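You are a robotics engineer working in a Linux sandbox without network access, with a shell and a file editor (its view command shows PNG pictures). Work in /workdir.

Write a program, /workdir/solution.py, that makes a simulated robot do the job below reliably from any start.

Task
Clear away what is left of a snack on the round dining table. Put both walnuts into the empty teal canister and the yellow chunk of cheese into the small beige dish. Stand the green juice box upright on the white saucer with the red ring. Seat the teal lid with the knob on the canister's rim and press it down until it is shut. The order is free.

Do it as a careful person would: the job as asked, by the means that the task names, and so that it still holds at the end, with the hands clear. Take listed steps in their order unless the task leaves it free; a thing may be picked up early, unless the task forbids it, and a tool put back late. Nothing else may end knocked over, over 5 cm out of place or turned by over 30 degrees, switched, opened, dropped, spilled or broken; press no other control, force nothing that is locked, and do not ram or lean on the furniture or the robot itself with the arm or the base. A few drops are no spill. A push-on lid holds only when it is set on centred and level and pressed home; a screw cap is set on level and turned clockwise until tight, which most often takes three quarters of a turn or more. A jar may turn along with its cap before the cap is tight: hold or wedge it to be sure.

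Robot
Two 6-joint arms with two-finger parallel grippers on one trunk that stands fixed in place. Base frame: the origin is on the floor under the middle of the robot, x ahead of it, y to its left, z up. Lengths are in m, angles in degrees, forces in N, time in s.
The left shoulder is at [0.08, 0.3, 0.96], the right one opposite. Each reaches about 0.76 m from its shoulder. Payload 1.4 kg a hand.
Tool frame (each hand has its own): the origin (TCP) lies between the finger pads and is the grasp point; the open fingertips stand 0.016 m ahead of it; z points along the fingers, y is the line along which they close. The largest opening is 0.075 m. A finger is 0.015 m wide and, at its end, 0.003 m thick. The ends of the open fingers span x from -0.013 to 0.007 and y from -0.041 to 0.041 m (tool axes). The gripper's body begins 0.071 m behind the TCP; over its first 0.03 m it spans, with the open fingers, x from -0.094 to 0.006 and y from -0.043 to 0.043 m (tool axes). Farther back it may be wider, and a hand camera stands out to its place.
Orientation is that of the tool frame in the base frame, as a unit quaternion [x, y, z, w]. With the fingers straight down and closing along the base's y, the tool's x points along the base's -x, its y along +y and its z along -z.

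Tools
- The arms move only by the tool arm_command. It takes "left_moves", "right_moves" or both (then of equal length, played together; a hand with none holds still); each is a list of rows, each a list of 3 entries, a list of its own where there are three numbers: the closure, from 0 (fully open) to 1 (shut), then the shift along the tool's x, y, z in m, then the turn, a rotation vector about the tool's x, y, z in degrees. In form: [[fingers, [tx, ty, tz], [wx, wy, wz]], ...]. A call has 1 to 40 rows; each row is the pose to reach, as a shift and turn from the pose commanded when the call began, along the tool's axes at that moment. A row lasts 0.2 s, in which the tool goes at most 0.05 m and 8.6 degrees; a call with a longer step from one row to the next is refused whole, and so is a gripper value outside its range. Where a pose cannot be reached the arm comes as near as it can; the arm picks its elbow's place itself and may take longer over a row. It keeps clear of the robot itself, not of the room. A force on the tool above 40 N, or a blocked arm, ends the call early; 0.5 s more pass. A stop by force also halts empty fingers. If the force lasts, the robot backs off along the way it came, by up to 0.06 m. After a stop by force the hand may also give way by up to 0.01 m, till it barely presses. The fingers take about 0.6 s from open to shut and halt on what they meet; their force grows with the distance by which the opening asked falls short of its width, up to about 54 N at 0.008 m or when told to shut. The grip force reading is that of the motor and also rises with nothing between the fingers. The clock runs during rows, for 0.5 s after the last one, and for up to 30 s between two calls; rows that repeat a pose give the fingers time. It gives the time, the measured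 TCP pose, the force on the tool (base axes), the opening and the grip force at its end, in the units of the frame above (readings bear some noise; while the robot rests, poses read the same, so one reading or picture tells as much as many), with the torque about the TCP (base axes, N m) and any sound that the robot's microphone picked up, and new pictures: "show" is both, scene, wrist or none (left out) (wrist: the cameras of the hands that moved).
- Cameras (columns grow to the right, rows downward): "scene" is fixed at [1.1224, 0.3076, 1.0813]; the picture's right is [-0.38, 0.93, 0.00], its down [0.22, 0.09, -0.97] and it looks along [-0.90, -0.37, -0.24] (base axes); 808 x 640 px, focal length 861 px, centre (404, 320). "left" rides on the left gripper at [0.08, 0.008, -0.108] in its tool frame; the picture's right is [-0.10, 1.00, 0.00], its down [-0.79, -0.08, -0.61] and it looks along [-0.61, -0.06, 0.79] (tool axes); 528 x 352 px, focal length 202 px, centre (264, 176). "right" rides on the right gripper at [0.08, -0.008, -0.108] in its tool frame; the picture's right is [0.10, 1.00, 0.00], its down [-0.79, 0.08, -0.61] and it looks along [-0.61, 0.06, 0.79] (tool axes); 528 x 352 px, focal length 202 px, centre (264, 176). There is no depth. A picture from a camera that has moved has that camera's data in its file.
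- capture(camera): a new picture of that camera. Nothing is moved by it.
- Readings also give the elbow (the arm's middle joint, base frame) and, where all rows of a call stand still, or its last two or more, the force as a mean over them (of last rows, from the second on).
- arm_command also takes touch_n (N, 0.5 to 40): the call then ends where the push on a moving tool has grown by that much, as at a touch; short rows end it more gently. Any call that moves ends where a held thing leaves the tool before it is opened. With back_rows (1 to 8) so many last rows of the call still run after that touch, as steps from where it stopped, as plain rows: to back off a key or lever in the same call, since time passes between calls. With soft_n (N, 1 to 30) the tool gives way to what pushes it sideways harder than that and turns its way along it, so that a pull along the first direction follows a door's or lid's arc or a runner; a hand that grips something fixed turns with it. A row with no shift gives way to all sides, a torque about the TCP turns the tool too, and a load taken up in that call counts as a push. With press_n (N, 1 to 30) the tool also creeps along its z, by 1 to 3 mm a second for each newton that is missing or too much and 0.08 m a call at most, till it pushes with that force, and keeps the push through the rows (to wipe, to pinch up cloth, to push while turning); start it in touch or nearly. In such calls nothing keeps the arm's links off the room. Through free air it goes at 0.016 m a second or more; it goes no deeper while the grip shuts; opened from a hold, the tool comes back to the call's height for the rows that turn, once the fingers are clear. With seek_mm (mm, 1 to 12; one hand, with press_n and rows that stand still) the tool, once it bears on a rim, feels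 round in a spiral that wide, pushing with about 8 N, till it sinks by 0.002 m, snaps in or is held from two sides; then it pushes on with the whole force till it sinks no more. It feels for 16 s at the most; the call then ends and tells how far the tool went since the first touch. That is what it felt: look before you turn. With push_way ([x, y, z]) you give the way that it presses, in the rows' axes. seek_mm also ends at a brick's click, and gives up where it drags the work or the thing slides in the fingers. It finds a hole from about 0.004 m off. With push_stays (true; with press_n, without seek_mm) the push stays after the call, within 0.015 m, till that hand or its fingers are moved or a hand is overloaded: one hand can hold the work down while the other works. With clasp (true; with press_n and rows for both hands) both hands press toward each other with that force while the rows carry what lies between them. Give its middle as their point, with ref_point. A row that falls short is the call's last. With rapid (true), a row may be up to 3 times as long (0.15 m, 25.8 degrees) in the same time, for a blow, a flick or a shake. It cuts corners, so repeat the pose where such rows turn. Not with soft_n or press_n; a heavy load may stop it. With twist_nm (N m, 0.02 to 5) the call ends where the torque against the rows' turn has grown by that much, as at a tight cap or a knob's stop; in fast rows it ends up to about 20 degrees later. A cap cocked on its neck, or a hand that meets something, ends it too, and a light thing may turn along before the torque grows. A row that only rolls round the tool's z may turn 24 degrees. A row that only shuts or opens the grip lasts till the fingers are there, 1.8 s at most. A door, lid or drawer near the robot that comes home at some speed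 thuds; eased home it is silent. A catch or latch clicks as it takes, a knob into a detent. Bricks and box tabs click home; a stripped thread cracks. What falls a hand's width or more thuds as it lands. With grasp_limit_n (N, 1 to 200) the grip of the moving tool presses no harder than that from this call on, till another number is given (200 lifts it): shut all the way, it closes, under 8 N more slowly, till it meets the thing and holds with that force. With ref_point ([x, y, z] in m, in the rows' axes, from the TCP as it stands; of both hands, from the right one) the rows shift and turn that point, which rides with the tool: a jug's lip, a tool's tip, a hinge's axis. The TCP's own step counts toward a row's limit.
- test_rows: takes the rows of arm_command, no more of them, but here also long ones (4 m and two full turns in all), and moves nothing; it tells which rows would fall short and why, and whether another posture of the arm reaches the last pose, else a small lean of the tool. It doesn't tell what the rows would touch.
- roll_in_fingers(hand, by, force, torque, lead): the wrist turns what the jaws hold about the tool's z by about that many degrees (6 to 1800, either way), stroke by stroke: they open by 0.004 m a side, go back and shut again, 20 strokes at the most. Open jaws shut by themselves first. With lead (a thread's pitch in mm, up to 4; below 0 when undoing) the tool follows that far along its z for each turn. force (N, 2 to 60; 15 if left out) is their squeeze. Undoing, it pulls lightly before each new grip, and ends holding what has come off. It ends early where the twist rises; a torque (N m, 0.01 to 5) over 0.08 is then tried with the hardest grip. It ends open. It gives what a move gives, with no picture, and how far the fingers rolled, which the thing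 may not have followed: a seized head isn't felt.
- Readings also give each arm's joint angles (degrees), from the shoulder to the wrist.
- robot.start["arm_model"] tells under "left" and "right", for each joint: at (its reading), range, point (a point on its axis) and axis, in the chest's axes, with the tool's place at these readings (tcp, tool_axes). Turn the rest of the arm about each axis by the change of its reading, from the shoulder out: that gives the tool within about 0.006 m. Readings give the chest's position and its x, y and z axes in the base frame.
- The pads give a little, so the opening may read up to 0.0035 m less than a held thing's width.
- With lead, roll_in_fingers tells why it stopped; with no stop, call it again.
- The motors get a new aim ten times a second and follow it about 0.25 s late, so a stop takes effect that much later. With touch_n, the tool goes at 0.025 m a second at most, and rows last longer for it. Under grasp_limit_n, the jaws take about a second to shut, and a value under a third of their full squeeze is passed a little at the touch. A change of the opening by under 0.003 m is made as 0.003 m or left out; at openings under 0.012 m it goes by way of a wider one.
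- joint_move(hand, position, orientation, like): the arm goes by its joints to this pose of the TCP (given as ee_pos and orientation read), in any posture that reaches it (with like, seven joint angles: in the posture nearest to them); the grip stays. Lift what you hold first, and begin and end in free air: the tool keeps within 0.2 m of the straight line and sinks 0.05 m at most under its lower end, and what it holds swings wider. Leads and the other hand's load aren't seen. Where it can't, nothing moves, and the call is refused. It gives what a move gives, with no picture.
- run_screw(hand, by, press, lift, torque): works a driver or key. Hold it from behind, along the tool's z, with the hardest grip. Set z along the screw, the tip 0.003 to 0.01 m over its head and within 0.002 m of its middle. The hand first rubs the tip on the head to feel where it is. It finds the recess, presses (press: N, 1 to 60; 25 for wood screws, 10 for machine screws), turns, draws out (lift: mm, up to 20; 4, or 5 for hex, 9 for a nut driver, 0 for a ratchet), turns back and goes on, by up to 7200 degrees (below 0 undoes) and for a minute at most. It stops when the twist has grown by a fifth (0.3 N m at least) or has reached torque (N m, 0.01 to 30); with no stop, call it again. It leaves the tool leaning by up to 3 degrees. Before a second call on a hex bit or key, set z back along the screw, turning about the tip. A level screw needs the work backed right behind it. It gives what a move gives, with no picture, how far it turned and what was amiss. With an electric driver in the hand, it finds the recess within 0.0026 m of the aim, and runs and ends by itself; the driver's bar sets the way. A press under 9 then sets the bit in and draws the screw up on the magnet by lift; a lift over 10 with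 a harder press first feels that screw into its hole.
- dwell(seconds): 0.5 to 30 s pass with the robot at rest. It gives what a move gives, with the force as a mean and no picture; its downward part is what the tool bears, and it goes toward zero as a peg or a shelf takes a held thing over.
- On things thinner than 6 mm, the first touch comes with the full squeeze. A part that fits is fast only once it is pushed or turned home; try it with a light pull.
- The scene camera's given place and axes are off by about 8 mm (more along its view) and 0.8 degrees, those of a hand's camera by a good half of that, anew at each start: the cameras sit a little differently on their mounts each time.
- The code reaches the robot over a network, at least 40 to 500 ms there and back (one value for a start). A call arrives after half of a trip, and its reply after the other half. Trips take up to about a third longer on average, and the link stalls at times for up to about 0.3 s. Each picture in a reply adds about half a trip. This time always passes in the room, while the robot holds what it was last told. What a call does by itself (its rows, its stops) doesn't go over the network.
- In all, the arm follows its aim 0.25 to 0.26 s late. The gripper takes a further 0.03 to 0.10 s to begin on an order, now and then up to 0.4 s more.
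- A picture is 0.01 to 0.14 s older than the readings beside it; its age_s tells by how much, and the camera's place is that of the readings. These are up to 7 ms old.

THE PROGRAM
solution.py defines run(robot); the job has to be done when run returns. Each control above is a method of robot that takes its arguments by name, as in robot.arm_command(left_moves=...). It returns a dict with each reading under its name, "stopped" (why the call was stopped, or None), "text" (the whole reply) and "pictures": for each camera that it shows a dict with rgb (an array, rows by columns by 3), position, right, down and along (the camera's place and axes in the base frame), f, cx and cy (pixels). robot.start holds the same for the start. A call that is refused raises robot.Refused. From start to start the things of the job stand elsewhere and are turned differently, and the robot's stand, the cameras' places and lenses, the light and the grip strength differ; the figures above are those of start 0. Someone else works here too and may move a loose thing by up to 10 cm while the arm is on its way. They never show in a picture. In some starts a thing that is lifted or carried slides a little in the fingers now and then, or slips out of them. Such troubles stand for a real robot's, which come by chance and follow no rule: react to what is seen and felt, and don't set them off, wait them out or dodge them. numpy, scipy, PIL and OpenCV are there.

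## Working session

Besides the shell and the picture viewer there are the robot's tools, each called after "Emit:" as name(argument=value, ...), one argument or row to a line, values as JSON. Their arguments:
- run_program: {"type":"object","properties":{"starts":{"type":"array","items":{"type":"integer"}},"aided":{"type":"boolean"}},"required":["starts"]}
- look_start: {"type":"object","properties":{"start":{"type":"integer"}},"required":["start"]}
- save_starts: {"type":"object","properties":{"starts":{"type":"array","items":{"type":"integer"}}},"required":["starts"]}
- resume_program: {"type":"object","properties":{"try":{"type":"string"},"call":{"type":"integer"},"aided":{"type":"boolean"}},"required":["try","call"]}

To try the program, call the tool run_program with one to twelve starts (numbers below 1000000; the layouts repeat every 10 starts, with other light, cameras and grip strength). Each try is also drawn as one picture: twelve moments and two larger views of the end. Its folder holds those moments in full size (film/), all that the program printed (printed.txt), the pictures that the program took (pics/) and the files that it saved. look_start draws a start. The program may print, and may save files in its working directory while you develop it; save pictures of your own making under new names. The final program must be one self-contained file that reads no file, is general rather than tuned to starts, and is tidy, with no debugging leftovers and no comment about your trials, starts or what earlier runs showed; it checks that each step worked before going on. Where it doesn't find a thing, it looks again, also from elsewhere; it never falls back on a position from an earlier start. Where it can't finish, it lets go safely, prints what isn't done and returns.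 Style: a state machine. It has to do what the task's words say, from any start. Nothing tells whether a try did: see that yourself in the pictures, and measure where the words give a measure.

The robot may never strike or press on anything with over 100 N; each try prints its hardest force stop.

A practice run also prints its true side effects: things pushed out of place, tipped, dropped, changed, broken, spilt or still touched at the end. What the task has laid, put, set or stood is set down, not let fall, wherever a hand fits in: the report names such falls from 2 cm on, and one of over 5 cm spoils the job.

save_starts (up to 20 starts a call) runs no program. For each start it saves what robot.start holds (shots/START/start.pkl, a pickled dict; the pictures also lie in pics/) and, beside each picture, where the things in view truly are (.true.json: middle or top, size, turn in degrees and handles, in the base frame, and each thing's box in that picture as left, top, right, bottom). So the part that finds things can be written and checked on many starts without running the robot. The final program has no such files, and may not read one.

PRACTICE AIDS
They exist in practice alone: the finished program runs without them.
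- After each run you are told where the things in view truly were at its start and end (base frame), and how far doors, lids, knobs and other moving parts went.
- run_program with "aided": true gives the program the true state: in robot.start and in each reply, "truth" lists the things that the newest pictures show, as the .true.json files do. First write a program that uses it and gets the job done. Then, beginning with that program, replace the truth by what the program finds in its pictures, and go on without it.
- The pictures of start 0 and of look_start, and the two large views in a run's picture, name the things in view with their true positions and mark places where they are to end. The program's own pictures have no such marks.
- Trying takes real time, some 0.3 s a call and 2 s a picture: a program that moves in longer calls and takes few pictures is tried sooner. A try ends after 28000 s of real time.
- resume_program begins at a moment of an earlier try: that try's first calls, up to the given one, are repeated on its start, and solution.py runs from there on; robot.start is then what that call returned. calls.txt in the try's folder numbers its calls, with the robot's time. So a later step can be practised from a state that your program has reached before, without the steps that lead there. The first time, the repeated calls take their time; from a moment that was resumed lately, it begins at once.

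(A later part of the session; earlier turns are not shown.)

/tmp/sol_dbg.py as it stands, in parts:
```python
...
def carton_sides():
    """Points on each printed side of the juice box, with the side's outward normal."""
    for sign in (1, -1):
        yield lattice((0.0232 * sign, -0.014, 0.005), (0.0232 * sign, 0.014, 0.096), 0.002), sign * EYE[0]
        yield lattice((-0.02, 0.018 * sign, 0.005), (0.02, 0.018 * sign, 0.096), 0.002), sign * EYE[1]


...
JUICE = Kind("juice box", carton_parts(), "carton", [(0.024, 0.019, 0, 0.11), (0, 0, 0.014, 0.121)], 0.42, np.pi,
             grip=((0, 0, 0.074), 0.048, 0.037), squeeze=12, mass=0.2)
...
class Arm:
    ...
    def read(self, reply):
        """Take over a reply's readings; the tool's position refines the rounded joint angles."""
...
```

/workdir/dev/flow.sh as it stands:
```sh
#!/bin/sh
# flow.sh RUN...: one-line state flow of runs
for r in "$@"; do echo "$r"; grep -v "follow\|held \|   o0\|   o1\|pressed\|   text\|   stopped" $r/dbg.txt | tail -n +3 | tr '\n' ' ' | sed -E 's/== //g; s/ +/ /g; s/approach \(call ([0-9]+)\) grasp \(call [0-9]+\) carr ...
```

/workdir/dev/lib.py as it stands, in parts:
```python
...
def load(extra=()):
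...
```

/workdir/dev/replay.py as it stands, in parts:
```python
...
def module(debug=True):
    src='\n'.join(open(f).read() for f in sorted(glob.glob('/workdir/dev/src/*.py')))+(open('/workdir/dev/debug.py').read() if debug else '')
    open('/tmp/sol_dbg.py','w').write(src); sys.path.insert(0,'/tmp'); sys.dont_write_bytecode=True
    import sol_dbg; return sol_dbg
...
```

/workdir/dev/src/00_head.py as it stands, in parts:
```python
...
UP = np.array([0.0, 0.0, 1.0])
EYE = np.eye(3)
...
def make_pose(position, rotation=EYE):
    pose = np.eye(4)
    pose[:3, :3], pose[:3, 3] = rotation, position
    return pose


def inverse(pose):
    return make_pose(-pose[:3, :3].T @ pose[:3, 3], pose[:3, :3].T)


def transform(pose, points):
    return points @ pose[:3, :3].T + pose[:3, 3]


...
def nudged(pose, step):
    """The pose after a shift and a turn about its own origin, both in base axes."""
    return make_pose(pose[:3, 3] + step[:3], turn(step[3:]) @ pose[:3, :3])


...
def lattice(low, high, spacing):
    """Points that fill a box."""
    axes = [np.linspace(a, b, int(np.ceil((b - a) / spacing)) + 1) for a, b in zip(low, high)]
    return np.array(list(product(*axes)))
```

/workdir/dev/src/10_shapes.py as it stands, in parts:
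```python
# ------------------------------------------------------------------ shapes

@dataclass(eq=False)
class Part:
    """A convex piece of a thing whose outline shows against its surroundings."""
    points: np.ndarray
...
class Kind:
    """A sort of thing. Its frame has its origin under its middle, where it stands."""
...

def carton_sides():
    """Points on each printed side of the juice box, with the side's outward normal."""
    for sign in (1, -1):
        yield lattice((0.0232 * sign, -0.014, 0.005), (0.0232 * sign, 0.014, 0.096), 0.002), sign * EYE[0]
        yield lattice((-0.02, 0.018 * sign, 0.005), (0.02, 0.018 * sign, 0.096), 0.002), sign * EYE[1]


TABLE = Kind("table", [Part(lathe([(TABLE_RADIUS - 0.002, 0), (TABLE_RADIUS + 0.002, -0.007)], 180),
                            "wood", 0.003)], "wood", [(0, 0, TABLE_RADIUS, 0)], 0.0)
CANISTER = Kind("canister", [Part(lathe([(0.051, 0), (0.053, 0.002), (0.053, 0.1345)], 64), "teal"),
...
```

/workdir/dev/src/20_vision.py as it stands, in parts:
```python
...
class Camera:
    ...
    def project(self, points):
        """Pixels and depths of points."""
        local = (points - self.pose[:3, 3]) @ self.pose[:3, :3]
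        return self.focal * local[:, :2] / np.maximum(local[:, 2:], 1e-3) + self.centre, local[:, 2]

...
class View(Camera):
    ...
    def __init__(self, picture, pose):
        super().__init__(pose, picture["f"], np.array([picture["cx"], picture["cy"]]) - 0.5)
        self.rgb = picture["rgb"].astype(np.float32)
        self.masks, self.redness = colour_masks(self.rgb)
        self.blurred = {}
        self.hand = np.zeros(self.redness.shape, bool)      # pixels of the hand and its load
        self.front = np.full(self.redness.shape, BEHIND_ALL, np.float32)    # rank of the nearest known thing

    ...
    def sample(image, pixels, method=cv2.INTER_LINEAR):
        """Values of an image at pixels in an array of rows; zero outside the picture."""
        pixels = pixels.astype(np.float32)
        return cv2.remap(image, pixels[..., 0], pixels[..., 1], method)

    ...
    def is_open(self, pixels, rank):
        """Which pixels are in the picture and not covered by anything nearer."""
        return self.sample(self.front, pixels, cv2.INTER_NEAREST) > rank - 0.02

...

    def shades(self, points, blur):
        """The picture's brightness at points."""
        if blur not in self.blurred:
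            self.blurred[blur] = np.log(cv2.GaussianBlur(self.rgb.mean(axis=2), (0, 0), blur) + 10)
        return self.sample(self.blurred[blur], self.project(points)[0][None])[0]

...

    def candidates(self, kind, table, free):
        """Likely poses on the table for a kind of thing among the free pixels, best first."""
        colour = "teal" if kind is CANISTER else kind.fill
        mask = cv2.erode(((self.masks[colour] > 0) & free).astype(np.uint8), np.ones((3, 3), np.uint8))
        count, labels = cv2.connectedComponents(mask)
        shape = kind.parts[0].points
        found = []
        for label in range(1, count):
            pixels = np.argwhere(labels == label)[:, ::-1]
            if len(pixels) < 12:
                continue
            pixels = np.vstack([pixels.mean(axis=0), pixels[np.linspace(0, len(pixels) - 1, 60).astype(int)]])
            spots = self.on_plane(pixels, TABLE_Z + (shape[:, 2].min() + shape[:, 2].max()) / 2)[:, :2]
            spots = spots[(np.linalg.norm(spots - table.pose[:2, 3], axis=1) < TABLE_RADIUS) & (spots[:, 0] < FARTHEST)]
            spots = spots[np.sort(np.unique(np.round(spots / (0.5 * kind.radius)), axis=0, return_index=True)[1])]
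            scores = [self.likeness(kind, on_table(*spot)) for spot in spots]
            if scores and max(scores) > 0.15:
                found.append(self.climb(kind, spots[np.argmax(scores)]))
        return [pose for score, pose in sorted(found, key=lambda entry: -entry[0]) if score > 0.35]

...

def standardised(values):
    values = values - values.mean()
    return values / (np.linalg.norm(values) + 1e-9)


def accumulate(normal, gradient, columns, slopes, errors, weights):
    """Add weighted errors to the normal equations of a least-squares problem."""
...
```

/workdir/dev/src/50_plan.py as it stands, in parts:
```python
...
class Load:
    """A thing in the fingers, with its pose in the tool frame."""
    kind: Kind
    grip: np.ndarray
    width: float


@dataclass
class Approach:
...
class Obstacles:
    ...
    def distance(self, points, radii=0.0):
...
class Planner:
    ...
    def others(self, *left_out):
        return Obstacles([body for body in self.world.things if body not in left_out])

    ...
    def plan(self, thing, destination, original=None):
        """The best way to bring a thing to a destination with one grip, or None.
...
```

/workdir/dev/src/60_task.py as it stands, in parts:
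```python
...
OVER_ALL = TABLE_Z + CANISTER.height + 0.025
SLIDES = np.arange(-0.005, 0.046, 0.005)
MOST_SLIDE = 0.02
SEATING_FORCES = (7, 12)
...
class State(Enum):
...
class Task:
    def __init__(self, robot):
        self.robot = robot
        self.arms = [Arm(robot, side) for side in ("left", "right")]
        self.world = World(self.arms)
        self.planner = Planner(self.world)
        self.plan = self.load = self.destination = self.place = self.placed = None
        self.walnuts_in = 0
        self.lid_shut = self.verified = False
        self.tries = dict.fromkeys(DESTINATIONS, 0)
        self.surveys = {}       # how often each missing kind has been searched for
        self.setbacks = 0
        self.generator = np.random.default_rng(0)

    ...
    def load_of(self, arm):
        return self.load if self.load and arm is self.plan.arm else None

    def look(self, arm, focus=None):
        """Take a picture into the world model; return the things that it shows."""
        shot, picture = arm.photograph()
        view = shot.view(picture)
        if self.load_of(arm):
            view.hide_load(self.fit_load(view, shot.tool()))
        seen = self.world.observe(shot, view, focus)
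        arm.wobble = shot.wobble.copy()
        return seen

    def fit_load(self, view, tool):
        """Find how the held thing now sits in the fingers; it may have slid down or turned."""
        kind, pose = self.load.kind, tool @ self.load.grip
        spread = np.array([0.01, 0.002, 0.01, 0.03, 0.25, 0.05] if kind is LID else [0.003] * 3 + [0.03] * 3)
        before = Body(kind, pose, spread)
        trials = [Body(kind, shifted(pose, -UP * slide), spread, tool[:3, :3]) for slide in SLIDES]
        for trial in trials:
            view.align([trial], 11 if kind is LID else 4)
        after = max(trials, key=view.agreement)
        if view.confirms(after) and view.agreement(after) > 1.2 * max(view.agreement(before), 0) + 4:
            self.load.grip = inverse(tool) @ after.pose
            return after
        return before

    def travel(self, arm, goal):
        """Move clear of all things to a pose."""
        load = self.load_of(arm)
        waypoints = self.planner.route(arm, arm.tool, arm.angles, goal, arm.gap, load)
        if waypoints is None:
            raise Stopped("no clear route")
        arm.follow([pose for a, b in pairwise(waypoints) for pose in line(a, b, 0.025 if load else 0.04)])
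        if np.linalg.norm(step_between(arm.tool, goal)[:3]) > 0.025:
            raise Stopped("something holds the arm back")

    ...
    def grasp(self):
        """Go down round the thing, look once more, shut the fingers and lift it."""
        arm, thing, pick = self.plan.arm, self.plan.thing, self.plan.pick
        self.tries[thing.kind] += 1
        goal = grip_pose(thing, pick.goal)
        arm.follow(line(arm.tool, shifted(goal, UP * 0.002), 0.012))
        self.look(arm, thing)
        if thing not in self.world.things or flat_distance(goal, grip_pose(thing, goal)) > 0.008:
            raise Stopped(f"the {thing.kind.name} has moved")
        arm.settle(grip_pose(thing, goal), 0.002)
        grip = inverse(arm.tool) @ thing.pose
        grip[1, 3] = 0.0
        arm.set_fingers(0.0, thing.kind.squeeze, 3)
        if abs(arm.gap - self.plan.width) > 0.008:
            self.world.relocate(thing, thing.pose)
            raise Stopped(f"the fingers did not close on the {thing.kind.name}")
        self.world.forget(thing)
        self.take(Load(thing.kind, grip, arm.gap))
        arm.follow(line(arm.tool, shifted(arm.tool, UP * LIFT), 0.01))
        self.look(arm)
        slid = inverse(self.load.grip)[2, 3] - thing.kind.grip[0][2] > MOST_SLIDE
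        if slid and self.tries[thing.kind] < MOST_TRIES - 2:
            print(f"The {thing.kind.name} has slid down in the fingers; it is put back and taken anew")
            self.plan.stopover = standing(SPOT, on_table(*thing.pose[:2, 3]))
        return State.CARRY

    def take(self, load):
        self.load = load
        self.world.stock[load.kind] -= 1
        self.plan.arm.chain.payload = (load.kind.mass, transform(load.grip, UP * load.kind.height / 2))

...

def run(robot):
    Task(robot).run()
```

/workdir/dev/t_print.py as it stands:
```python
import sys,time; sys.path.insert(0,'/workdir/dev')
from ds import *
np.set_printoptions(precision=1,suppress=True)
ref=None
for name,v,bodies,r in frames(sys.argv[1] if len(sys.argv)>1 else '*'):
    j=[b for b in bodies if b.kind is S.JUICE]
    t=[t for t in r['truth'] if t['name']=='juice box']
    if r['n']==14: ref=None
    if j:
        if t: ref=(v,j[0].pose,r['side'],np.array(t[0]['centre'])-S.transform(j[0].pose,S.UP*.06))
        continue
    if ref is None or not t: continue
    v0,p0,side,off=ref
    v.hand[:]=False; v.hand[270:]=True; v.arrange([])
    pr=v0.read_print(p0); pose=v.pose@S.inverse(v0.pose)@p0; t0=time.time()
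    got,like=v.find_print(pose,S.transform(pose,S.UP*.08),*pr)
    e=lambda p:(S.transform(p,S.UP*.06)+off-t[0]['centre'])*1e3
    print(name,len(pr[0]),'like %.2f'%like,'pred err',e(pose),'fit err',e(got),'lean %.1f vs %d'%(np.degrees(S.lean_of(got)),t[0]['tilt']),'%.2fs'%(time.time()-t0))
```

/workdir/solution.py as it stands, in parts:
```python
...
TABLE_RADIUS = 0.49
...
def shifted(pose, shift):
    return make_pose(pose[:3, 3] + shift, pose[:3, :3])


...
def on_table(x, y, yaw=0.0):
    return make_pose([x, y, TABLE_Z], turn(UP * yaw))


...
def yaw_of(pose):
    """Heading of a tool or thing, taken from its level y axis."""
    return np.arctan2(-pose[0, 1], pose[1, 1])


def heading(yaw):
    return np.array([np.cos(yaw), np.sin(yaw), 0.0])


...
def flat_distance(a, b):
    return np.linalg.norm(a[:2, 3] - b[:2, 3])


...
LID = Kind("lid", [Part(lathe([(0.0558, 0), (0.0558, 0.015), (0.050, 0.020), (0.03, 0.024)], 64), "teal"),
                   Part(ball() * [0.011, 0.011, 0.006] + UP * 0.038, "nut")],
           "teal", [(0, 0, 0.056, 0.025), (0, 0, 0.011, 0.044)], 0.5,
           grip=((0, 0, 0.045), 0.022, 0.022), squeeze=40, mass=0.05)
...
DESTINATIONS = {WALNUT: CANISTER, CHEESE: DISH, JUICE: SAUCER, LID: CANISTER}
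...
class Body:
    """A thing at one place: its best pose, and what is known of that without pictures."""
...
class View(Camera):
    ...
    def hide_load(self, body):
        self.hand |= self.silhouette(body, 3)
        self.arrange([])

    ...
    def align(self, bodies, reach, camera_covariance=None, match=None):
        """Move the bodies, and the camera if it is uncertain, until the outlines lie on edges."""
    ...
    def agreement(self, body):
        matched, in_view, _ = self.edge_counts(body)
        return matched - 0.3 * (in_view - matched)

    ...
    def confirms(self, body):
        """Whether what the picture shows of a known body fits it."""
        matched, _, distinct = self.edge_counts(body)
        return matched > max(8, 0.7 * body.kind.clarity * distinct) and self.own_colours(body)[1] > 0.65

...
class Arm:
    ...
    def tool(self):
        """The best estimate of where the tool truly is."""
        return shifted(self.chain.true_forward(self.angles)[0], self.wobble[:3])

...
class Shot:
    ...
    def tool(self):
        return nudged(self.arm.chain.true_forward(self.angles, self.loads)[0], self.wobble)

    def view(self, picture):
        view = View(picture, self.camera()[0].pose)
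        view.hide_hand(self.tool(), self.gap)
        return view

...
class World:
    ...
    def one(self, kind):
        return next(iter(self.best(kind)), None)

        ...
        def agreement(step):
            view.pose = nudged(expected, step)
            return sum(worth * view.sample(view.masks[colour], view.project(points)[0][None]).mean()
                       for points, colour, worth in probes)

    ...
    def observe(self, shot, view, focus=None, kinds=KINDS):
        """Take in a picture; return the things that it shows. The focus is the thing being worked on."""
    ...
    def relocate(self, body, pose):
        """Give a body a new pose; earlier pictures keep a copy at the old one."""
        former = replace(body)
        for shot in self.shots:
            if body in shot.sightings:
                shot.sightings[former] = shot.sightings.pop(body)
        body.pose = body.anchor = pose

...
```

```bash
cd /workdir; export OMP_NUM_THREADS=1; python - <<'EOF'
p='dev/src/20_vision.py'; s=open(p).read()
a=s.index('    def shades('); b=s.index('    def candidates(')
s=s[:a]+'''    def detail(self, blur):
        """The picture's brightness, without its finest grain and without broad light and shade."""
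        level = np.log(self.rgb.mean(axis=2) + 10)
        return np.tanh(4 * (cv2.GaussianBlur(level, (0, 0), blur) - cv2.GaussianBlur(level, (0, 0), 3 * blur)))

    def pattern(self, detail, points):
        values = self.sample(detail, self.project(points)[0][None])[0].astype(float)
        values -= values.mean()
        return values / (np.linalg.norm(values) + 1e-9)

    def read_print(self, pose):
        """Points on the side of the juice box that faces the camera, and their pattern at each blur."""
        sight = transform(inverse(pose), self.pose[:3, 3]) - UP * JUICE.height / 2
        points = max(carton_sides(), key=lambda side: side[1] @ sight)[0]
        points = points[self.is_open(self.project(transform(pose, points))[0][None], 0.1)[0]]
        return points, {blur: self.pattern(self.detail(blur), transform(pose, points)) for blur in (2.5, 1.2)}

    def find_print(self, pose, pivot, points, patterns):
        """Where the held box is by its print, and how well that matches. It may have slid down, or turned about a pivot."""
        spread = np.array([0.005, 0.005, 0.03, 0.06, 0.06, 0.06])
        details = {blur: self.detail(blur) for blur in patterns}

        def moved(step):
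            return nudged(make_pose(pivot), step * spread) @ make_pose(-pivot) @ pose

        def mismatch(step, blur):
            return np.r_[self.pattern(details[blur], transform(moved(step), points)) - patterns[blur], 0.05 * step]

        def slopes(step, blur):
            return np.array([mismatch(step + bit, blur) - mismatch(step - bit, blur) for bit in 0.02 * np.eye(6)]).T / 0.04

        steps = np.pad(lattice((-0.003, -0.003, -0.045), (0.003, 0.003, 0.003), 0.003), ((0, 0), (0, 3))) / spread
        best = min(steps, key=lambda step: np.linalg.norm(mismatch(step, max(patterns))))
        for blur in patterns:
            fit = least_squares(mismatch, best, slopes, args=(blur,))
            best = fit.x
        return moved(best), 1 - fit.cost

'''+s[b:]
s=s.replace('''def standardised(values):
    values = values - values.mean()
    return values / (np.linalg.norm(values) + 1e-9)


''','').replace('''        self.blurred = {}
''','')
open(p,'w').write(s)
EOF
python dev/t_print.py | cut -c5-
```

```text
start22:16 705 like 0.99 pred err [-0.5 -1.1 -0.3] fit err [ 0.8  0.7 -0.3] lean 1.0 vs 1 0.05s
start22:17 705 like 0.82 pred err [ 0.3 -1.  -0.9] fit err [ 6.3  3.5 -7.2] lean 0.9 vs 2 0.06s
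start22:18 705 like 0.84 pred err [-0.  -0.4 -0.9] fit err [ 6.2  4.6 -7.9] lean 1.1 vs 2 0.06s
start24:16 705 like 0.97 pred err [-2.  -0.  -7.9] fit err [ 1.8 -1.9 -1.8] lean 1.0 vs 0 0.05s
start24:17 705 like 0.84 pred err [-2.  -0.2 -8.1] fit err [ 4.3  4.4 -6.2] lean 2.2 vs 1 0.06s
start24:18 705 like 0.85 pred err [-1.7  0.3 -8.7] fit err [ 4.5  4.6 -6.6] lean 2.8 vs 0 0.07s
start25:16 705 like 0.99 pred err [ 0.4 -0.8 -3.4] fit err [ 1.7 -0.5 -2. ] lean 1.6 vs 1 0.04s
start25:17 705 like 0.88 pred err [ 0.3  2.6 -3.1] fit err [ 5.1  6.8 -7.6] lean 0.9 vs 3 0.06s
start25:18 705 like 0.89 pred err [ 0.4  1.9 -3.4] fit err [ 5.1  6.3 -7.8] lean 0.9 vs 3 0.07s
start27:16 987 like 0.95 pred err [ 9.8 -0.1 30.3] fit err [ 1.5 -0.1 -2.9] lean 1.2 vs 1 0.05s
start27:17 987 like 0.76 pred err [ 4.   6.2 32.1] fit err [-0.1  3.8 -5.4] lean 0.9 vs 2 0.06s
start27:18 987 like 0.77 pred err [ 5.3  8.6 32. ] fit err [ 0.5  4.6 -5.6] lean 2.3 vs 1 0.05s
start29:16 705 like 0.98 pred err [-2.7  2.   0.2] fit err [-1.1  2.3 -0.8] lean 0.8 vs 1 0.04s
start29:17 705 like 0.90 pred err [1.  2.7 0.2] fit err [ 4.9  3.7 -5. ] lean 1.0 vs 3 0.07s
start29:18 705 like 0.88 pred err [ 0.4  2.4 -0.3] fit err [ 5.   3.9 -6.7] lean 0.3 vs 3 0.06s
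start36:16 705 like 0.94 pred err [ 6.  -5.2 31.5] fit err [ 3.7 -2.4 -7.8] lean 2.2 vs 2 0.04s
start36:17 705 like 0.81 pred err [ 6.6 -5.5 32.4] fit err [  5.9  -5.1 -11.3] lean 1.5 vs 1 0.05s
start36:18 705 like 0.82 pred err [ 6.8 -6.6 31.5] fit err [  5.2  -4.5 -11.6] lean 3.5 vs 1 0.06s
start22:16 705 like 0.98 pred err [2.9 1.5 0.2] fit err [ 0.9  1.  -1.9] lean 1.5 vs 0 0.06s
start22:17 705 like 0.76 pred err [4.1 0.8 0.2] fit err [ 6.   3.9 -0.8] lean 7.1 vs 2 0.06s
start22:18 705 like 0.76 pred err [4.5 1.4 0.5] fit err [ 6.2  4.2 -0.1] lean 7.5 vs 3 0.06s
start27:16 987 like 0.97 pred err [ 3.6 -1.2 -3.1] fit err [ 2.3  0.1 -1.6] lean 1.7 vs 1 0.05s
start27:17 987 like 0.83 pred err [ 1.9  2.8 -2.9] fit err [ 0.8  3.8 -2.5] lean 2.3 vs 1 0.05s
start27:18 987 like 0.82 pred err [ 1.9  3.6 -2.9] fit err [ 0.7  4.5 -2.4] lean 1.5 vs 0 0.05s
start29:16 705 like 0.94 pred err [-0.3  0.9 -2.6] fit err [-0.3  2.3 -0.9] lean 1.2 vs 0 0.05s
start29:17 705 like 0.88 pred err [ 1.4  1.4 -3.9] fit err [ 4.3  3.2 -3.9] lean 1.4 vs 1 0.06s
start29:18 705 like 0.87 pred err [ 1.5  1.2 -3.7] fit err [ 5.1  3.4 -4.6] lean 2.3 vs 1 0.06s
start33:16 705 like 0.97 pred err [ 1.7 -0.9 -0.5] fit err [ 0.4  1.4 -2.4] lean 1.2 vs 0 0.04s
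start33:17 705 like 0.79 pred err [ 0.3 -0.2 -1.2] fit err [ 3.2  5.6 -8.4] lean 3.7 vs 0 0.06s
start33:18 705 like 0.79 pred err [ 0.5 -0.8 -0.3] fit err [ 3.6  5.3 -8.1] lean 4.2 vs 0 0.06s
```

```bash
cd /workdir; export OMP_NUM_THREADS=1; python - <<'EOF'
p='dev/src/20_vision.py'; s=open(p).read()
a=s.index('    def detail('); b=s.index('    def find_print(')
s=s[:a]+'''    def pattern(self, points, blur):
        """The picture on rows of points, without its finest grain and without broad light and shade."""
        patch = self.sample(self.brightness, self.project(points)[0].reshape(-1, PRINT_ROWS, 2))
        values = np.tanh(4 * (cv2.GaussianBlur(patch, (0, 0), blur) - cv2.GaussianBlur(patch, (0, 0), 5))).ravel()
        return values / (np.linalg.norm(values) + 1e-9)

    def read_print(self, pose):
        """Points on the side of the juice box that faces the camera, and their pattern at each blur."""
        sight = transform(inverse(pose), self.pose[:3, 3]) - UP * JUICE.height / 2
        points = max(carton_sides(), key=lambda side: side[1] @ sight)[0]
        return points, {blur: self.pattern(transform(pose, points), blur) for blur in (1.5, 0.5)}

'''+s[b:]
s=s.replace('''        details = {blur: self.detail(blur) for blur in patterns}
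''','').replace('self.pattern(details[blur], transform(moved(step), points))','self.pattern(transform(moved(step), points), blur)')
s=s.replace('''        self.hand = np.zeros(''','''        self.brightness = cv2.GaussianBlur(np.log(self.rgb.mean(axis=2) + 10), (0, 0), 0.9)
        self.hand = np.zeros(''')
open(p,'w').write(s)
p='dev/src/10_shapes.py'; s=open(p).read()
a=s.index('def carton_sides'); b=s.index('TABLE = Kind(')
s=s[:a]+'''def carton_sides():
    """A grid of points on each printed side of the juice box, with the side's outward normal."""
    heights = np.linspace(0.006, 0.094, PRINT_ROWS)
    for sign in (1, -1):
        yield np.array(list(product([0.0232 * sign], np.linspace(-0.013, 0.013, 14), heights))), sign * EYE[0]
        yield np.array(list(product(np.linspace(-0.019, 0.019, 20), [0.018 * sign], heights))), sign * EYE[1]


'''+s[b:]
s=s.replace('''# ------------------------------------------------------------------ shapes
''','''# ------------------------------------------------------------------ shapes

PRINT_ROWS = 45

''')
open(p,'w').write(s)
EOF
python dev/t_print.py | cut -c10-100
```

```text
22:16 630 like 0.96 pred err [-0.5 -1.1 -0.3] fit err [ 1.8  1.  -1.6] lean 1.4 vs 1 0.04s
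22:17 630 like 0.94 pred err [ 0.3 -1.  -0.9] fit err [ 3.   0.6 -2. ] lean 1.5 vs 2 0.05s
22:18 630 like 0.96 pred err [-0.  -0.4 -0.9] fit err [ 1.9  0.7 -1. ] lean 1.8 vs 2 0.04s
24:16 630 like 0.97 pred err [-2.  -0.  -7.9] fit err [ 0.5 -1.2 -0.1] lean 0.4 vs 0 0.07s
24:17 630 like 0.94 pred err [-2.  -0.2 -8.1] fit err [ 0.4  1.9 -0.5] lean 0.4 vs 1 0.04s
24:18 630 like 0.94 pred err [-1.7  0.3 -8.7] fit err [ 0.2  2.  -0.3] lean 0.2 vs 0 0.04s
25:16 630 like 0.98 pred err [ 0.4 -0.8 -3.4] fit err [ 1.1 -0.3 -1.3] lean 1.2 vs 1 0.05s
25:17 630 like 0.95 pred err [ 0.3  2.6 -3.1] fit err [ 0.6  3.8 -1.5] lean 1.9 vs 3 0.04s
25:18 630 like 0.95 pred err [ 0.4  1.9 -3.4] fit err [ 0.3  2.9 -1.3] lean 2.1 vs 3 0.04s
27:16 900 like 0.97 pred err [ 9.8 -0.1 30.3] fit err [ 1.5 -0.1 -3. ] lean 1.2 vs 1 0.05s
27:17 900 like 0.87 pred err [ 4.   6.2 32.1] fit err [-0.6  3.2 -3.6] lean 2.2 vs 2 0.05s
27:18 900 like 0.89 pred err [ 5.3  8.6 32. ] fit err [-0.4  3.7 -2.8] lean 1.1 vs 1 0.04s
29:16 630 like 0.97 pred err [-2.7  2.   0.2] fit err [-1.1  1.2  0.7] lean 0.7 vs 1 0.04s
29:17 630 like 0.95 pred err [1.  2.7 0.2] fit err [ 2.   1.5 -0.5] lean 2.9 vs 3 0.05s
29:18 630 like 0.96 pred err [ 0.4  2.4 -0.3] fit err [ 0.6  0.8 -0.1] lean 2.9 vs 3 0.05s
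36:16 630 like 0.96 pred err [ 6.  -5.2 31.5] fit err [ 2.1 -1.4 -4.6] lean 2.1 vs 2 0.04s
36:17 630 like 0.92 pred err [ 6.6 -5.5 32.4] fit err [ 3.1 -2.1 -3.9] lean 0.6 vs 1 0.04s
36:18 630 like 0.94 pred err [ 6.8 -6.6 31.5] fit err [ 2.9 -2.  -5. ] lean 2.1 vs 1 0.04s
22:16 630 like 0.96 pred err [2.9 1.5 0.2] fit err [ 2.3  2.5 -4.4] lean 2.8 vs 0 0.04s
22:17 630 like 0.91 pred err [4.1 0.8 0.2] fit err [ 0.9 -1.2 -0.3] lean 3.1 vs 2 0.04s
22:18 630 like 0.93 pred err [4.5 1.4 0.5] fit err [ 1.2 -0.7  0. ] lean 3.3 vs 3 0.05s
27:16 900 like 0.97 pred err [ 3.6 -1.2 -3.1] fit err [ 1.6  0.1 -0.8] lean 1.2 vs 1 0.07s
27:17 900 like 0.89 pred err [ 1.9  2.8 -2.9] fit err [-0.3  2.9 -0.8] lean 1.0 vs 1 0.05s
27:18 900 like 0.91 pred err [ 1.9  3.6 -2.9] fit err [-0.2  3.8 -1. ] lean 0.3 vs 0 0.05s
29:16 630 like 0.94 pred err [-0.3  0.9 -2.6] fit err [-0.4  1.4  0.3] lean 0.1 vs 0 0.04s
29:17 630 like 0.92 pred err [ 1.4  1.4 -3.9] fit err [ 2.4  2.4 -1.7] lean 0.6 vs 1 0.04s
29:18 630 like 0.91 pred err [ 1.5  1.2 -3.7] fit err [ 2.1  2.2 -1.1] lean 0.6 vs 1 0.04s
33:16 630 like 0.96 pred err [ 1.7 -0.9 -0.5] fit err [-0.2  0.5 -1.1] lean 0.6 vs 0 0.04s
33:17 630 like 0.94 pred err [ 0.3 -0.2 -1.2] fit err [-0.4  2.5 -2.8] lean 0.8 vs 0 0.05s
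33:18 630 like 0.95 pred err [ 0.5 -0.8 -0.3] fit err [ 0.1  2.2 -2.5] lean 1.5 vs 0 0.04s
```

```bash
cd /workdir; cat > dev/sub.py <<'EOF'
def sub(p, *pairs):
    p='/workdir/dev/'+(p if p.startswith('debug') else 'src/'+p); s=open(p).read()
    for a,b in pairs:
        assert s.count(a)==1,(p,a,s.count(a))
        s=s.replace(a,b)
    open(p,'w').write(s)
def between(p, a, b, text):
    p='/workdir/dev/src/'+p; s=open(p).read(); assert s.count(a)==1,(a,s.count(a)); i=s.index(a); j=s.index(b,i+1)
    open(p,'w').write(s[:i]+text+s[j:])
EOF
cd dev; python - <<'EOF'
from sub import *
sub('50_plan.py', ('''    grip: np.ndarray
    width: float

''','''    grip: np.ndarray
    width: float
    imprint: tuple = None   # what was seen of its print before it was taken

'''))
sub('60_task.py',
('''SLIDES = np.arange(-0.005, 0.046, 0.005)
''',''),
('''        self.plan = self.load = self.destination = self.place = self.placed = None
''','''        self.view = self.plan = self.load = self.destination = self.place = self.placed = None
'''),
('''        view = shot.view(picture)
        if self.load_of(arm):
            view.hide_load(self.fit_load(view, shot.tool()))
        seen = self.world.observe(shot, view, focus)
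''','''        self.view = shot.view(picture)
        if self.load_of(arm):
            self.view.hide_load(self.fit_load(self.view, shot.tool()))
        seen = self.world.observe(shot, self.view, focus)
'''),
('''        self.take(Load(thing.kind, grip, arm.gap))
''','''        self.take(Load(thing.kind, grip, arm.gap, self.view.read_print(thing.pose) if thing.kind is JUICE else None))
'''))
between('60_task.py','    def fit_load(','    def travel(','''    def fit_load(self, view, tool):
        """Find how the held thing now sits in the fingers; it may have slid down or turned."""
        kind, pose = self.load.kind, tool @ self.load.grip
        spread = np.array([0.01, 0.002, 0.01, 0.03, 0.25, 0.05] if kind is LID else [0.003] * 3 + [0.03] * 3)
        before = Body(kind, pose, spread)
        if self.load.imprint:
            found, likeness = view.find_print(pose, tool[:3, 3], *self.load.imprint)
            after, better = Body(kind, found, spread), likeness > 0.65
        else:
            trials = [Body(kind, shifted(pose, -UP * slide), spread, tool[:3, :3]) for slide in (0, 0.005, 0.01, 0.015)]
            for trial in trials:
                view.align([trial], 11 if kind is LID else 4)
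            after = max(trials, key=view.agreement)
            better = view.confirms(after) and view.agreement(after) > 1.2 * max(view.agreement(before), 0) + 4
        if better:
            self.load.grip = inverse(tool) @ after.pose
        return after if better else before

''')
sub('debug.py', ('''def run(robot):
''','''FAULT = 0.0
def _fault(task, body, tag):
    g = task.__dict__.setdefault('_g', np.random.default_rng(int(task.robot.start['left_ee_pos'][0]*1e4 + task.robot.start['pictures']['left']['f']*100)))
    done = task.__dict__.setdefault('_faulted', set())
    if body is None or body not in task.world.things or (body, tag) in done: return False
    done.add((body, tag))
    if g.uniform() > FAULT: return False
    for _ in range(200):
        d = g.uniform(.02, .1) * heading(g.uniform(-np.pi, np.pi)); pose = on_table(*(body.pose[:3,3]+d)[:2], yaw_of(body.pose) + (g.uniform(-.5,.5) if body.kind.period else 0))
        if task.planner.others(body).distance(pose[None,:3,3]) > body.kind.radius + .03 and flat_distance(pose, task.world.table.pose) < TABLE_RADIUS - body.kind.radius and pose[0,3] < .64:
            print(f'FAULT {body.kind.name} {d[:2]*1e3}'); task.world.relocate(body, pose); return True
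_choose, _carry = Task.choose, Task.carry
def _choose2(self):
    r = _choose(self)
    if r is State.APPROACH and FAULT and _fault(self, self.plan.thing, 0):
        thing = self.plan.thing; plan = self.planner.plan(thing, self.world.one(DESTINATIONS[thing.kind]))
        if plan is None: return State.CHOOSE
        self.plan = plan
    return r
def _carry2(self):
    if FAULT and self.load and not self.plan.stopover: _fault(self, self.world.one(DESTINATIONS[self.load.kind]), self.plan.thing)
    return _carry(self)
Task.choose, Task.carry = _choose2, _carry2
def run(robot):
'''))
EOF
cat > build.sh <<'EOF'
#!/bin/sh
# build.sh [dbg [fault probability]]: concatenate the source into solution.py
cd /workdir
cat dev/src/*.py > solution.py
[ "$1" = dbg ] && sed "s/^FAULT = 0.0/FAULT = ${2:-0.0}/" dev/debug.py >> solution.py
python -c "compile(open('solution.py').read(),'solution.py','exec')"
EOF
sh build.sh dbg 0.5; cd ..; OMP_NUM_THREADS=1 python dev/replay.py runs/012_start29 68 | grep -v follow | cut -c1-150 | tail -12
```

```text
== carry (call 56)
   held fit d [-0.3  0.5  0.4] [-0.3  0.  -0.4] lean 0.5 z 60.9 gap 36.7 juice box(-3.6,-1.3,-1°) [([0.802, 0.921], 1)]
   o017 right wob [ 0.1 -0.7 -0.3] canister(-3.5,-3.3) saucer(-4.3,-2.8) cheese(-4.4,-5.3,-0°) walnut(-3.5,-2.3,3°) walnut(-2.1,-3.0,-12°) doily(-10.9
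== set_down (call 59)
   held fit d [-0.2  0.1 -0. ] [-0.2 -0.2 -0.5] lean 0.6 z 53.1 gap 36.7 juice box(-2.3,-0.2,-1°) [([0.793, 0.912], 1)]
   o018 right wob [ 0.1 -0.9 -0.2] canister(-3.4,-3.5) saucer(-4.3,-2.9) cheese(-4.4,-5.6,-0°) walnut(-3.5,-2.3,1°) walnut(-2.1,-3.1,-12°) doily(-11.2
== check (call 72)
   o019 right wob [-0.5  0.4 -0.4] canister(-3.9,-4.3) saucer(-4.9,-3.8) cheese(-5.2,-6.7,-0°) walnut(-3.9,-3.0,0°) walnut(-2.7,-4.2,-13°) doily(-12.1
== choose (call 74)
   walnut [ 56.6 -10.4] right yaw 32 tilt 25 cost 2.37 4.6s
== approach (call 74)
[('canister', 9, [52.8, 3.8]), ('lid', 9, [62.7, 20.5]), ('saucer', 9, [42.6, -6.8]), ('cheese', 9, [54.9, -28.1]), ('walnut', 9, [40.3, 6.4]), ('waln
```

Emit:
run_program(
  starts=[40,41,44,48],
  aided=true,
)

```text
start 40: the program ran to its end; ended at 919 s after 526 calls; force stops 0; side effects: none; picture: runs/013_start40/film.png
truly, at the start (base frame, m): walnut middle [0.424, 0.069, 0.755], turned 145.0 degrees; canister middle [0.477, 0.161, 0.807], turned 44.0 degrees; walnut middle [0.631, -0.086, 0.754], turned -94.0 degrees; cheese chunk middle [0.496, -0.252, 0.76], turned -5.0 degrees; nut dish middle [0.426, -0.303, 0.755], turned -101.0 degrees; juice box middle [0.389, -0.199, 0.799], turned 165.0 degrees; saucer middle [0.367, -0.039, 0.749], turned 59.0 degrees; lid middle [0.389, -0.199, 0.856], turned 165.0 degrees; lid middle [0.593, 0.246, 0.762], turned -45.0 degrees; starched lace doily middle [0.688, -0.245, 0.741], turned -53.0 degrees; crystal paperweight middle [0.701, -0.235, 0.782], turned -52.0 degrees
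truly, at the end (base frame, m): walnut middle [0.424, 0.069, 0.755], turned 145.0 degrees; canister middle [0.477, 0.161, 0.807], turned 44.0 degrees; cheese chunk middle [0.425, -0.304, 0.77], turned 1.0 degrees; nut dish middle [0.426, -0.303, 0.755], turned -102.0 degrees; juice box middle [0.366, -0.041, 0.803], turned -134.0 degrees; saucer middle [0.367, -0.039, 0.749], turned 59.0 degrees; lid middle [0.366, -0.041, 0.86], turned -134.0 degrees; crystal paperweight middle [0.701, -0.235, 0.782], turned -52.0 degrees; starched lace doily middle [0.688, -0.245, 0.741], turned -53.0 degrees
FAULT juice box [59.6 28.6] | The juice box is not where it was | FAULT juice box [-57.3  16.5] | The juice box is not where it was | FAULT walnut [ 43.8 -23.8] | The walnut is not where it was | FAULT walnut [-26.4 -28.3] | The walnut is not where it was | FAULT walnut [-44.9 -53.5] | The walnut is not where it was | FAULT walnut [-33.7  -5.4] | The walnut is not where it was | FAULT walnut [  3.4 -29.3] | The walnut is not where it was | FAULT walnut [25.1 24.4] | The walnut is not where it wa

start 41: the program ran to its end; ended at 960 s after 470 calls; force stops 0; side effects: none; picture: runs/013_start41/film.png
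truly, at the start (base frame, m): walnut middle [0.377, 0.122, 0.755], turned 51.0 degrees; canister middle [0.57, 0.154, 0.807], turned 51.0 degrees; walnut middle [0.598, 0.028, 0.754], turned -54.0 degrees; cheese chunk middle [0.469, -0.381, 0.76], turned -115.0 degrees; nut dish middle [0.416, -0.302, 0.755], turned -92.0 degrees; juice box middle [0.411, -0.149, 0.799], turned -50.0 degrees; saucer middle [0.475, -0.02, 0.749], turned 115.0 degrees; lid middle [0.411, -0.149, 0.856], turned -50.0 degrees; lid middle [0.628, 0.281, 0.762], turned -45.0 degrees; starched lace doily middle [0.723, -0.21, 0.741], turned -53.0 degrees; crystal paperweight middle [0.736, -0.2, 0.782], turned -52.0 degrees
truly, at the end (base frame, m): canister middle [0.57, 0.154, 0.807], turned 51.0 degrees; walnut middle [0.598, 0.028, 0.754], turned -54.0 degrees; cheese chunk middle [0.416, -0.301, 0.77], turned -90.0 degrees; nut dish middle [0.416, -0.301, 0.755], turned -91.0 degrees; juice box middle [0.416, -0.183, 0.799], turned -45.0 degrees; saucer middle [0.475, -0.02, 0.749], turned 115.0 degrees; lid middle [0.416, -0.183, 0.856], turned -45.0 degrees
FAULT saucer [ -0.4 -31.8] | CARRY: the saucer is not where it was | CARRY: no way to the destination | FAULT walnut [-11.  -88.5] | The walnut is not where it was | FAULT walnut [19.8  5.9] | The walnut is not where it was | FAULT canister [-21.6  10.2] | CARRY: the canister has moved | SURVEY: something holds the arm back | SURVEY: something holds the arm back | FAULT lid [-21.1  14.4] | APPROACH: row 1 steps farther than a row can; nothing moved | Not done: the walnut | Not done: the juice bo

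start 44: the program ran to its end; ended at 1775 s after 786 calls; force stops 0; side effects: none; picture: runs/013_start44/film.png
truly, at the start (base frame, m): walnut middle [0.378, 0.105, 0.755], turned -43.0 degrees; canister middle [0.46, 0.171, 0.807], turned -50.0 degrees; walnut middle [0.576, -0.111, 0.754], turned -108.0 degrees; cheese chunk middle [0.524, -0.214, 0.76], turned -63.0 degrees; nut dish middle [0.359, -0.259, 0.755], turned 29.0 degrees; juice box middle [0.489, -0.146, 0.799], turned 145.0 degrees; saucer middle [0.402, -0.05, 0.749], turned 146.0 degrees; lid middle [0.489, -0.146, 0.856], turned 145.0 degrees; lid middle [0.593, 0.246, 0.762], turned -45.0 degrees; starched lace doily middle [0.688, -0.245, 0.741], turned -53.0 degrees; crystal paperweight middle [0.701, -0.235, 0.782], turned -52.0 degrees
truly, at the end (base frame, m): canister middle [0.46, 0.171, 0.807], turned -50.0 degrees; walnut middle [0.566, -0.104, 0.754], turned -91.0 degrees; cheese chunk middle [0.359, -0.259, 0.77], turned 14.0 degrees; nut dish middle [0.359, -0.259, 0.755], turned 29.0 degrees; juice box middle [0.4, -0.052, 0.803], turned -150.0 degrees; saucer middle [0.402, -0.05, 0.749], turned 146.0 degrees
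FAULT saucer [-17.4 -58. ] | CARRY: the saucer is not where it was | FAULT saucer [ 13.4 -52.6] | CARRY: the saucer is not where it was | FAULT cheese [28.  24.8] | The cheese is not where it was | FAULT cheese [-15.9  84.5] | The cheese is not where it was | FAULT dish [29.3  8.5] | CARRY: the dish has moved | FAULT walnut [23.3 22.2] | The walnut is not where it was | FAULT walnut [ 16.3 -19.6] | FAULT canister [ 29.5 -67.2] | CARRY: the canister is not where it was | FAULT canister [-25.2 -17

start 48: the program ran to its end; ended at 651 s after 414 calls; force stops 0; side effects: none; picture: runs/013_start48/film.png
truly, at the start (base frame, m): walnut middle [0.329, 0.047, 0.755], turned 36.0 degrees; canister middle [0.466, 0.162, 0.807], turned -149.0 degrees; walnut middle [0.598, 0.062, 0.754], turned 138.0 degrees; cheese chunk middle [0.391, -0.333, 0.76], turned 148.0 degrees; nut dish middle [0.327, -0.204, 0.755], turned 158.0 degrees; juice box middle [0.464, -0.221, 0.799], turned -6.0 degrees; saucer middle [0.409, -0.064, 0.749], turned -23.0 degrees; lid middle [0.464, -0.221, 0.856], turned -6.0 degrees; lid middle [0.593, 0.246, 0.762], turned -45.0 degrees; starched lace doily middle [0.688, -0.245, 0.741], turned -53.0 degrees; crystal paperweight middle [0.701, -0.235, 0.782], turned -52.0 degrees
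truly, at the end (base frame, m): canister middle [0.466, 0.162, 0.807], turned -149.0 degrees; cheese chunk middle [0.327, -0.205, 0.769], turned -167.0 degrees; nut dish middle [0.327, -0.204, 0.755], turned 158.0 degrees; juice box middle [0.405, -0.068, 0.803], turned 31.0 degrees; saucer middle [0.409, -0.064, 0.749], turned -23.0 degrees; lid middle [0.593, 0.246, 0.762], turned -45.0 degrees; lid middle [0.405, -0.068, 0.86], turned 31.0 degrees
FAULT saucer [-19.    7.9] | CARRY: the saucer has moved | FAULT cheese [ 58.9 -18. ] | The cheese is not where it was | FAULT cheese [ 63.  -64.9] | The cheese is not where it was | FAULT canister [ 31.5 -36.1] | CARRY: the canister is not where it was | FAULT walnut [ 17.1 -85.4] | The walnut is not where it was | FAULT canister [ -5.4 -84.4] | CARRY: no way to the destination | FAULT canister [24.2 48.2] | CARRY: the canister has moved | FAULT lid [ 21.7 -77.7] | APPROACH: out of reach | FAUL
```

```bash
cd /workdir; sed -i 's/cut -c1-1800/cut -c1-2600/; s/s\/ cost (/s\/ is not where it was\/ gone\/g; s\/ cost (/' dev/flow.sh; sh dev/flow.sh runs/013_start41 runs/013_start48; python dev/events.py runs/013* | grep -v "SLIDE walnut\|thud" | cut -c1-140
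```

```text
runs/013_start41
juice box[ 40.9 -15.2] left y-49 t32 c1.93 approach@46 grasp@50 FAULT saucer [ -0.4 -31.8] carry@60 CARRY: the saucer gone recover@69 carry@70 CARRY: no way to the destination recover@70 carry@71 set_down@76 ck walnut[37.6 12.1] left y48 t10 c2.30 FAULT walnut [-11. -88.5] approach@88 The walnut gone walnut[37.6 12.1] left y49 t10 c2.30 FAULT walnut [19.8 5.9] approach@95 The walnut gone walnut[37.6 12.2] left y48 t10 c2.30 approach@99 grasp@103 FAULT canister [-21.6 10.2] carry@111 CARRY: the canister has moved recover@114 carry@115 set_down@119 ck cheese[ 46.6 -38.5] right y-25 t18 c2.63 AGCS@127 ck choose@156 survey@156 choose@202 survey@202 choose@247 survey@247 choose@292 survey@292 choose@337 survey@337 SURVEY: something holds the arm back recover@377 choose@381 survey@381 SURVEY: something holds the arm back recover@406 lid[63.2 27.8] left y-15 t32 c1.94 FAULT lid [-21.1 14.4] approach@410 REFUSED arm_command row 1 steps farther than a row can; nothing moved APPROACH: row 1 steps farther than a row can; nothing moved recover@414 lid[63.3 27.7] left y-15 t32 c1.94 AGCS@418 press@447 ck choose@456 verify@456 choose@469 finish@469 Not done: the walnut Not done: the juice box 

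runs/013_start48
juice box[ 46.6 -22.7] right y-6 t18 c1.76 approach@46 grasp@51 FAULT saucer [-19. 7.9] carry@58 CARRY: the saucer has moved recover@61 carry@62 set_down@66 ck cheese[ 39.2 -34. ] right y-33 t10 c2.06 FAULT cheese [ 58.9 -18. ] approach@76 The cheese gone cheese[ 39.2 -34. ] right y-32 t10 c2.06 FAULT cheese [ 63. -64.9] approach@80 The cheese gone cheese[ 39.2 -34. ] right y-33 t10 c2.06 AGCS@87 ck walnut[33.3 4.5] left y30 t10 c2.25 approach@111 grasp@116 FAULT canister [ 31.5 -36.1] carry@126 CARRY: the canister gone recover@132 carry@133 set_down@137 ck walnut[60.4 5.8] left y12 t39 c3.17 FAULT walnut [ 17.1 -85.4] approach@145 The walnut gone walnut[60.7 6.1] left y10 t39 c3.16 approach@150 grasp@155 FAULT canister [ -5.4 -84.4] carry@164 CARRY: no way to the destination recover@164 carry@165 set_down@169 ck walnut[54.1 -4.6] right y46 t18 c2.91 approach@178 grasp@183 FAULT canister [24.2 48.2] carry@191 CARRY: the canister has moved recover@194 carry@195 set_down@199 ck lid[60. 24.3] left y-15 t25 c1.81 FAULT lid [ 21.7 -77.7] approach@208 APPROACH: out of reach recover@208 lid[60.1 24.1] left y-15 t25 c1.81 FAULT lid [-18.1 15.6] approach@212 APPROACH: out of reach recover@212 lid[60.1 24.4] left y-15 t25 c1.81 FAULT lid [ 11.3 -33.8] approach@216 APPROACH: out of reach recover@216 lid[60.1 24.4] left y-15 t25 c1.81 approach@220 APPROACH: out of reach recover@220 lid[60.1 24.3] left y-15 t25 c1.81 approach@224 APPROACH: out of reach recover@224 lid[60.2 24.3] left y-15 t25 c1.81 approach@228 APPROACH: out of reach recover@228 lid[60.2 24.3] left y-15 t25 c1.81 approach@232 APPROACH: out of reach recover@232 lid[60.2 24.3] left y-15 t25 c1.81 approach@236 APPROACH: out of reach recover@236 lid[60.2 24.2] left y-15 t25 c1.81 approach@240 APPROACH: out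 of reach recover@240 lid[60.2 24.2] left y-15 t25 c1.81 approach@244 APPROACH: out of reach recover@244 lid[60.2 24.2] left y-15 t25 c1.81 approach@248 APPROACH: out of reach recover@248 lid[60.2 24.2] left y-15 t25 c1.81 approach@252 APPROACH: out of reach recover@252 lid[60.2 24.2] left y-15 t25 c1.81 approach@256 APPROACH: out of reach recover@256 lid[60.3 24.2] left y-15 t25 c1.81 approach@260 APPROACH: out of reach recover@260 lid[60.3 24.2] left y-15 t25 c1.81 approach@264 APPROACH: out of reach recover@264 lid[60.3 24.2] left y-15 t25 c1.81 approach@268 APPROACH: out of reach recover@268 lid[60.3 24.2] left y-15 t25 c1.81 approach@272 APPROACH: out of reach recover@272 lid[60.3 24.1] left y-15 t25 c1.81 approach@276 APPROACH: out of reach recover@276 lid[60.3 24.1] left y-15 t25 c1.81 approach@2

runs/013_start40
  72:SLIDE juice box tool[ 9. -6.  3.] base[-1. -9. -6.] tilt 0->0 gap 36.0 F 11.2
runs/013_start41
  449:snap
runs/013_start44
  512:released walnut [ 9. -4.  0.] yaw -100->-105 tilt 42
runs/013_start48
  59:SLIDE juice box tool[ 5. -7.  5.] base[ 1. -7. -7.] tilt 0->1 gap 35.9 F 11.4
  100:SLIDE cheese chunk tool[-2. -9.  3.] base[ 5. -8. -3.] tilt 0->3 gap 30.1 F 6.9
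  108:released cheese chunk [ 2.  0. -2.] yaw -165->-167 tilt 8
```

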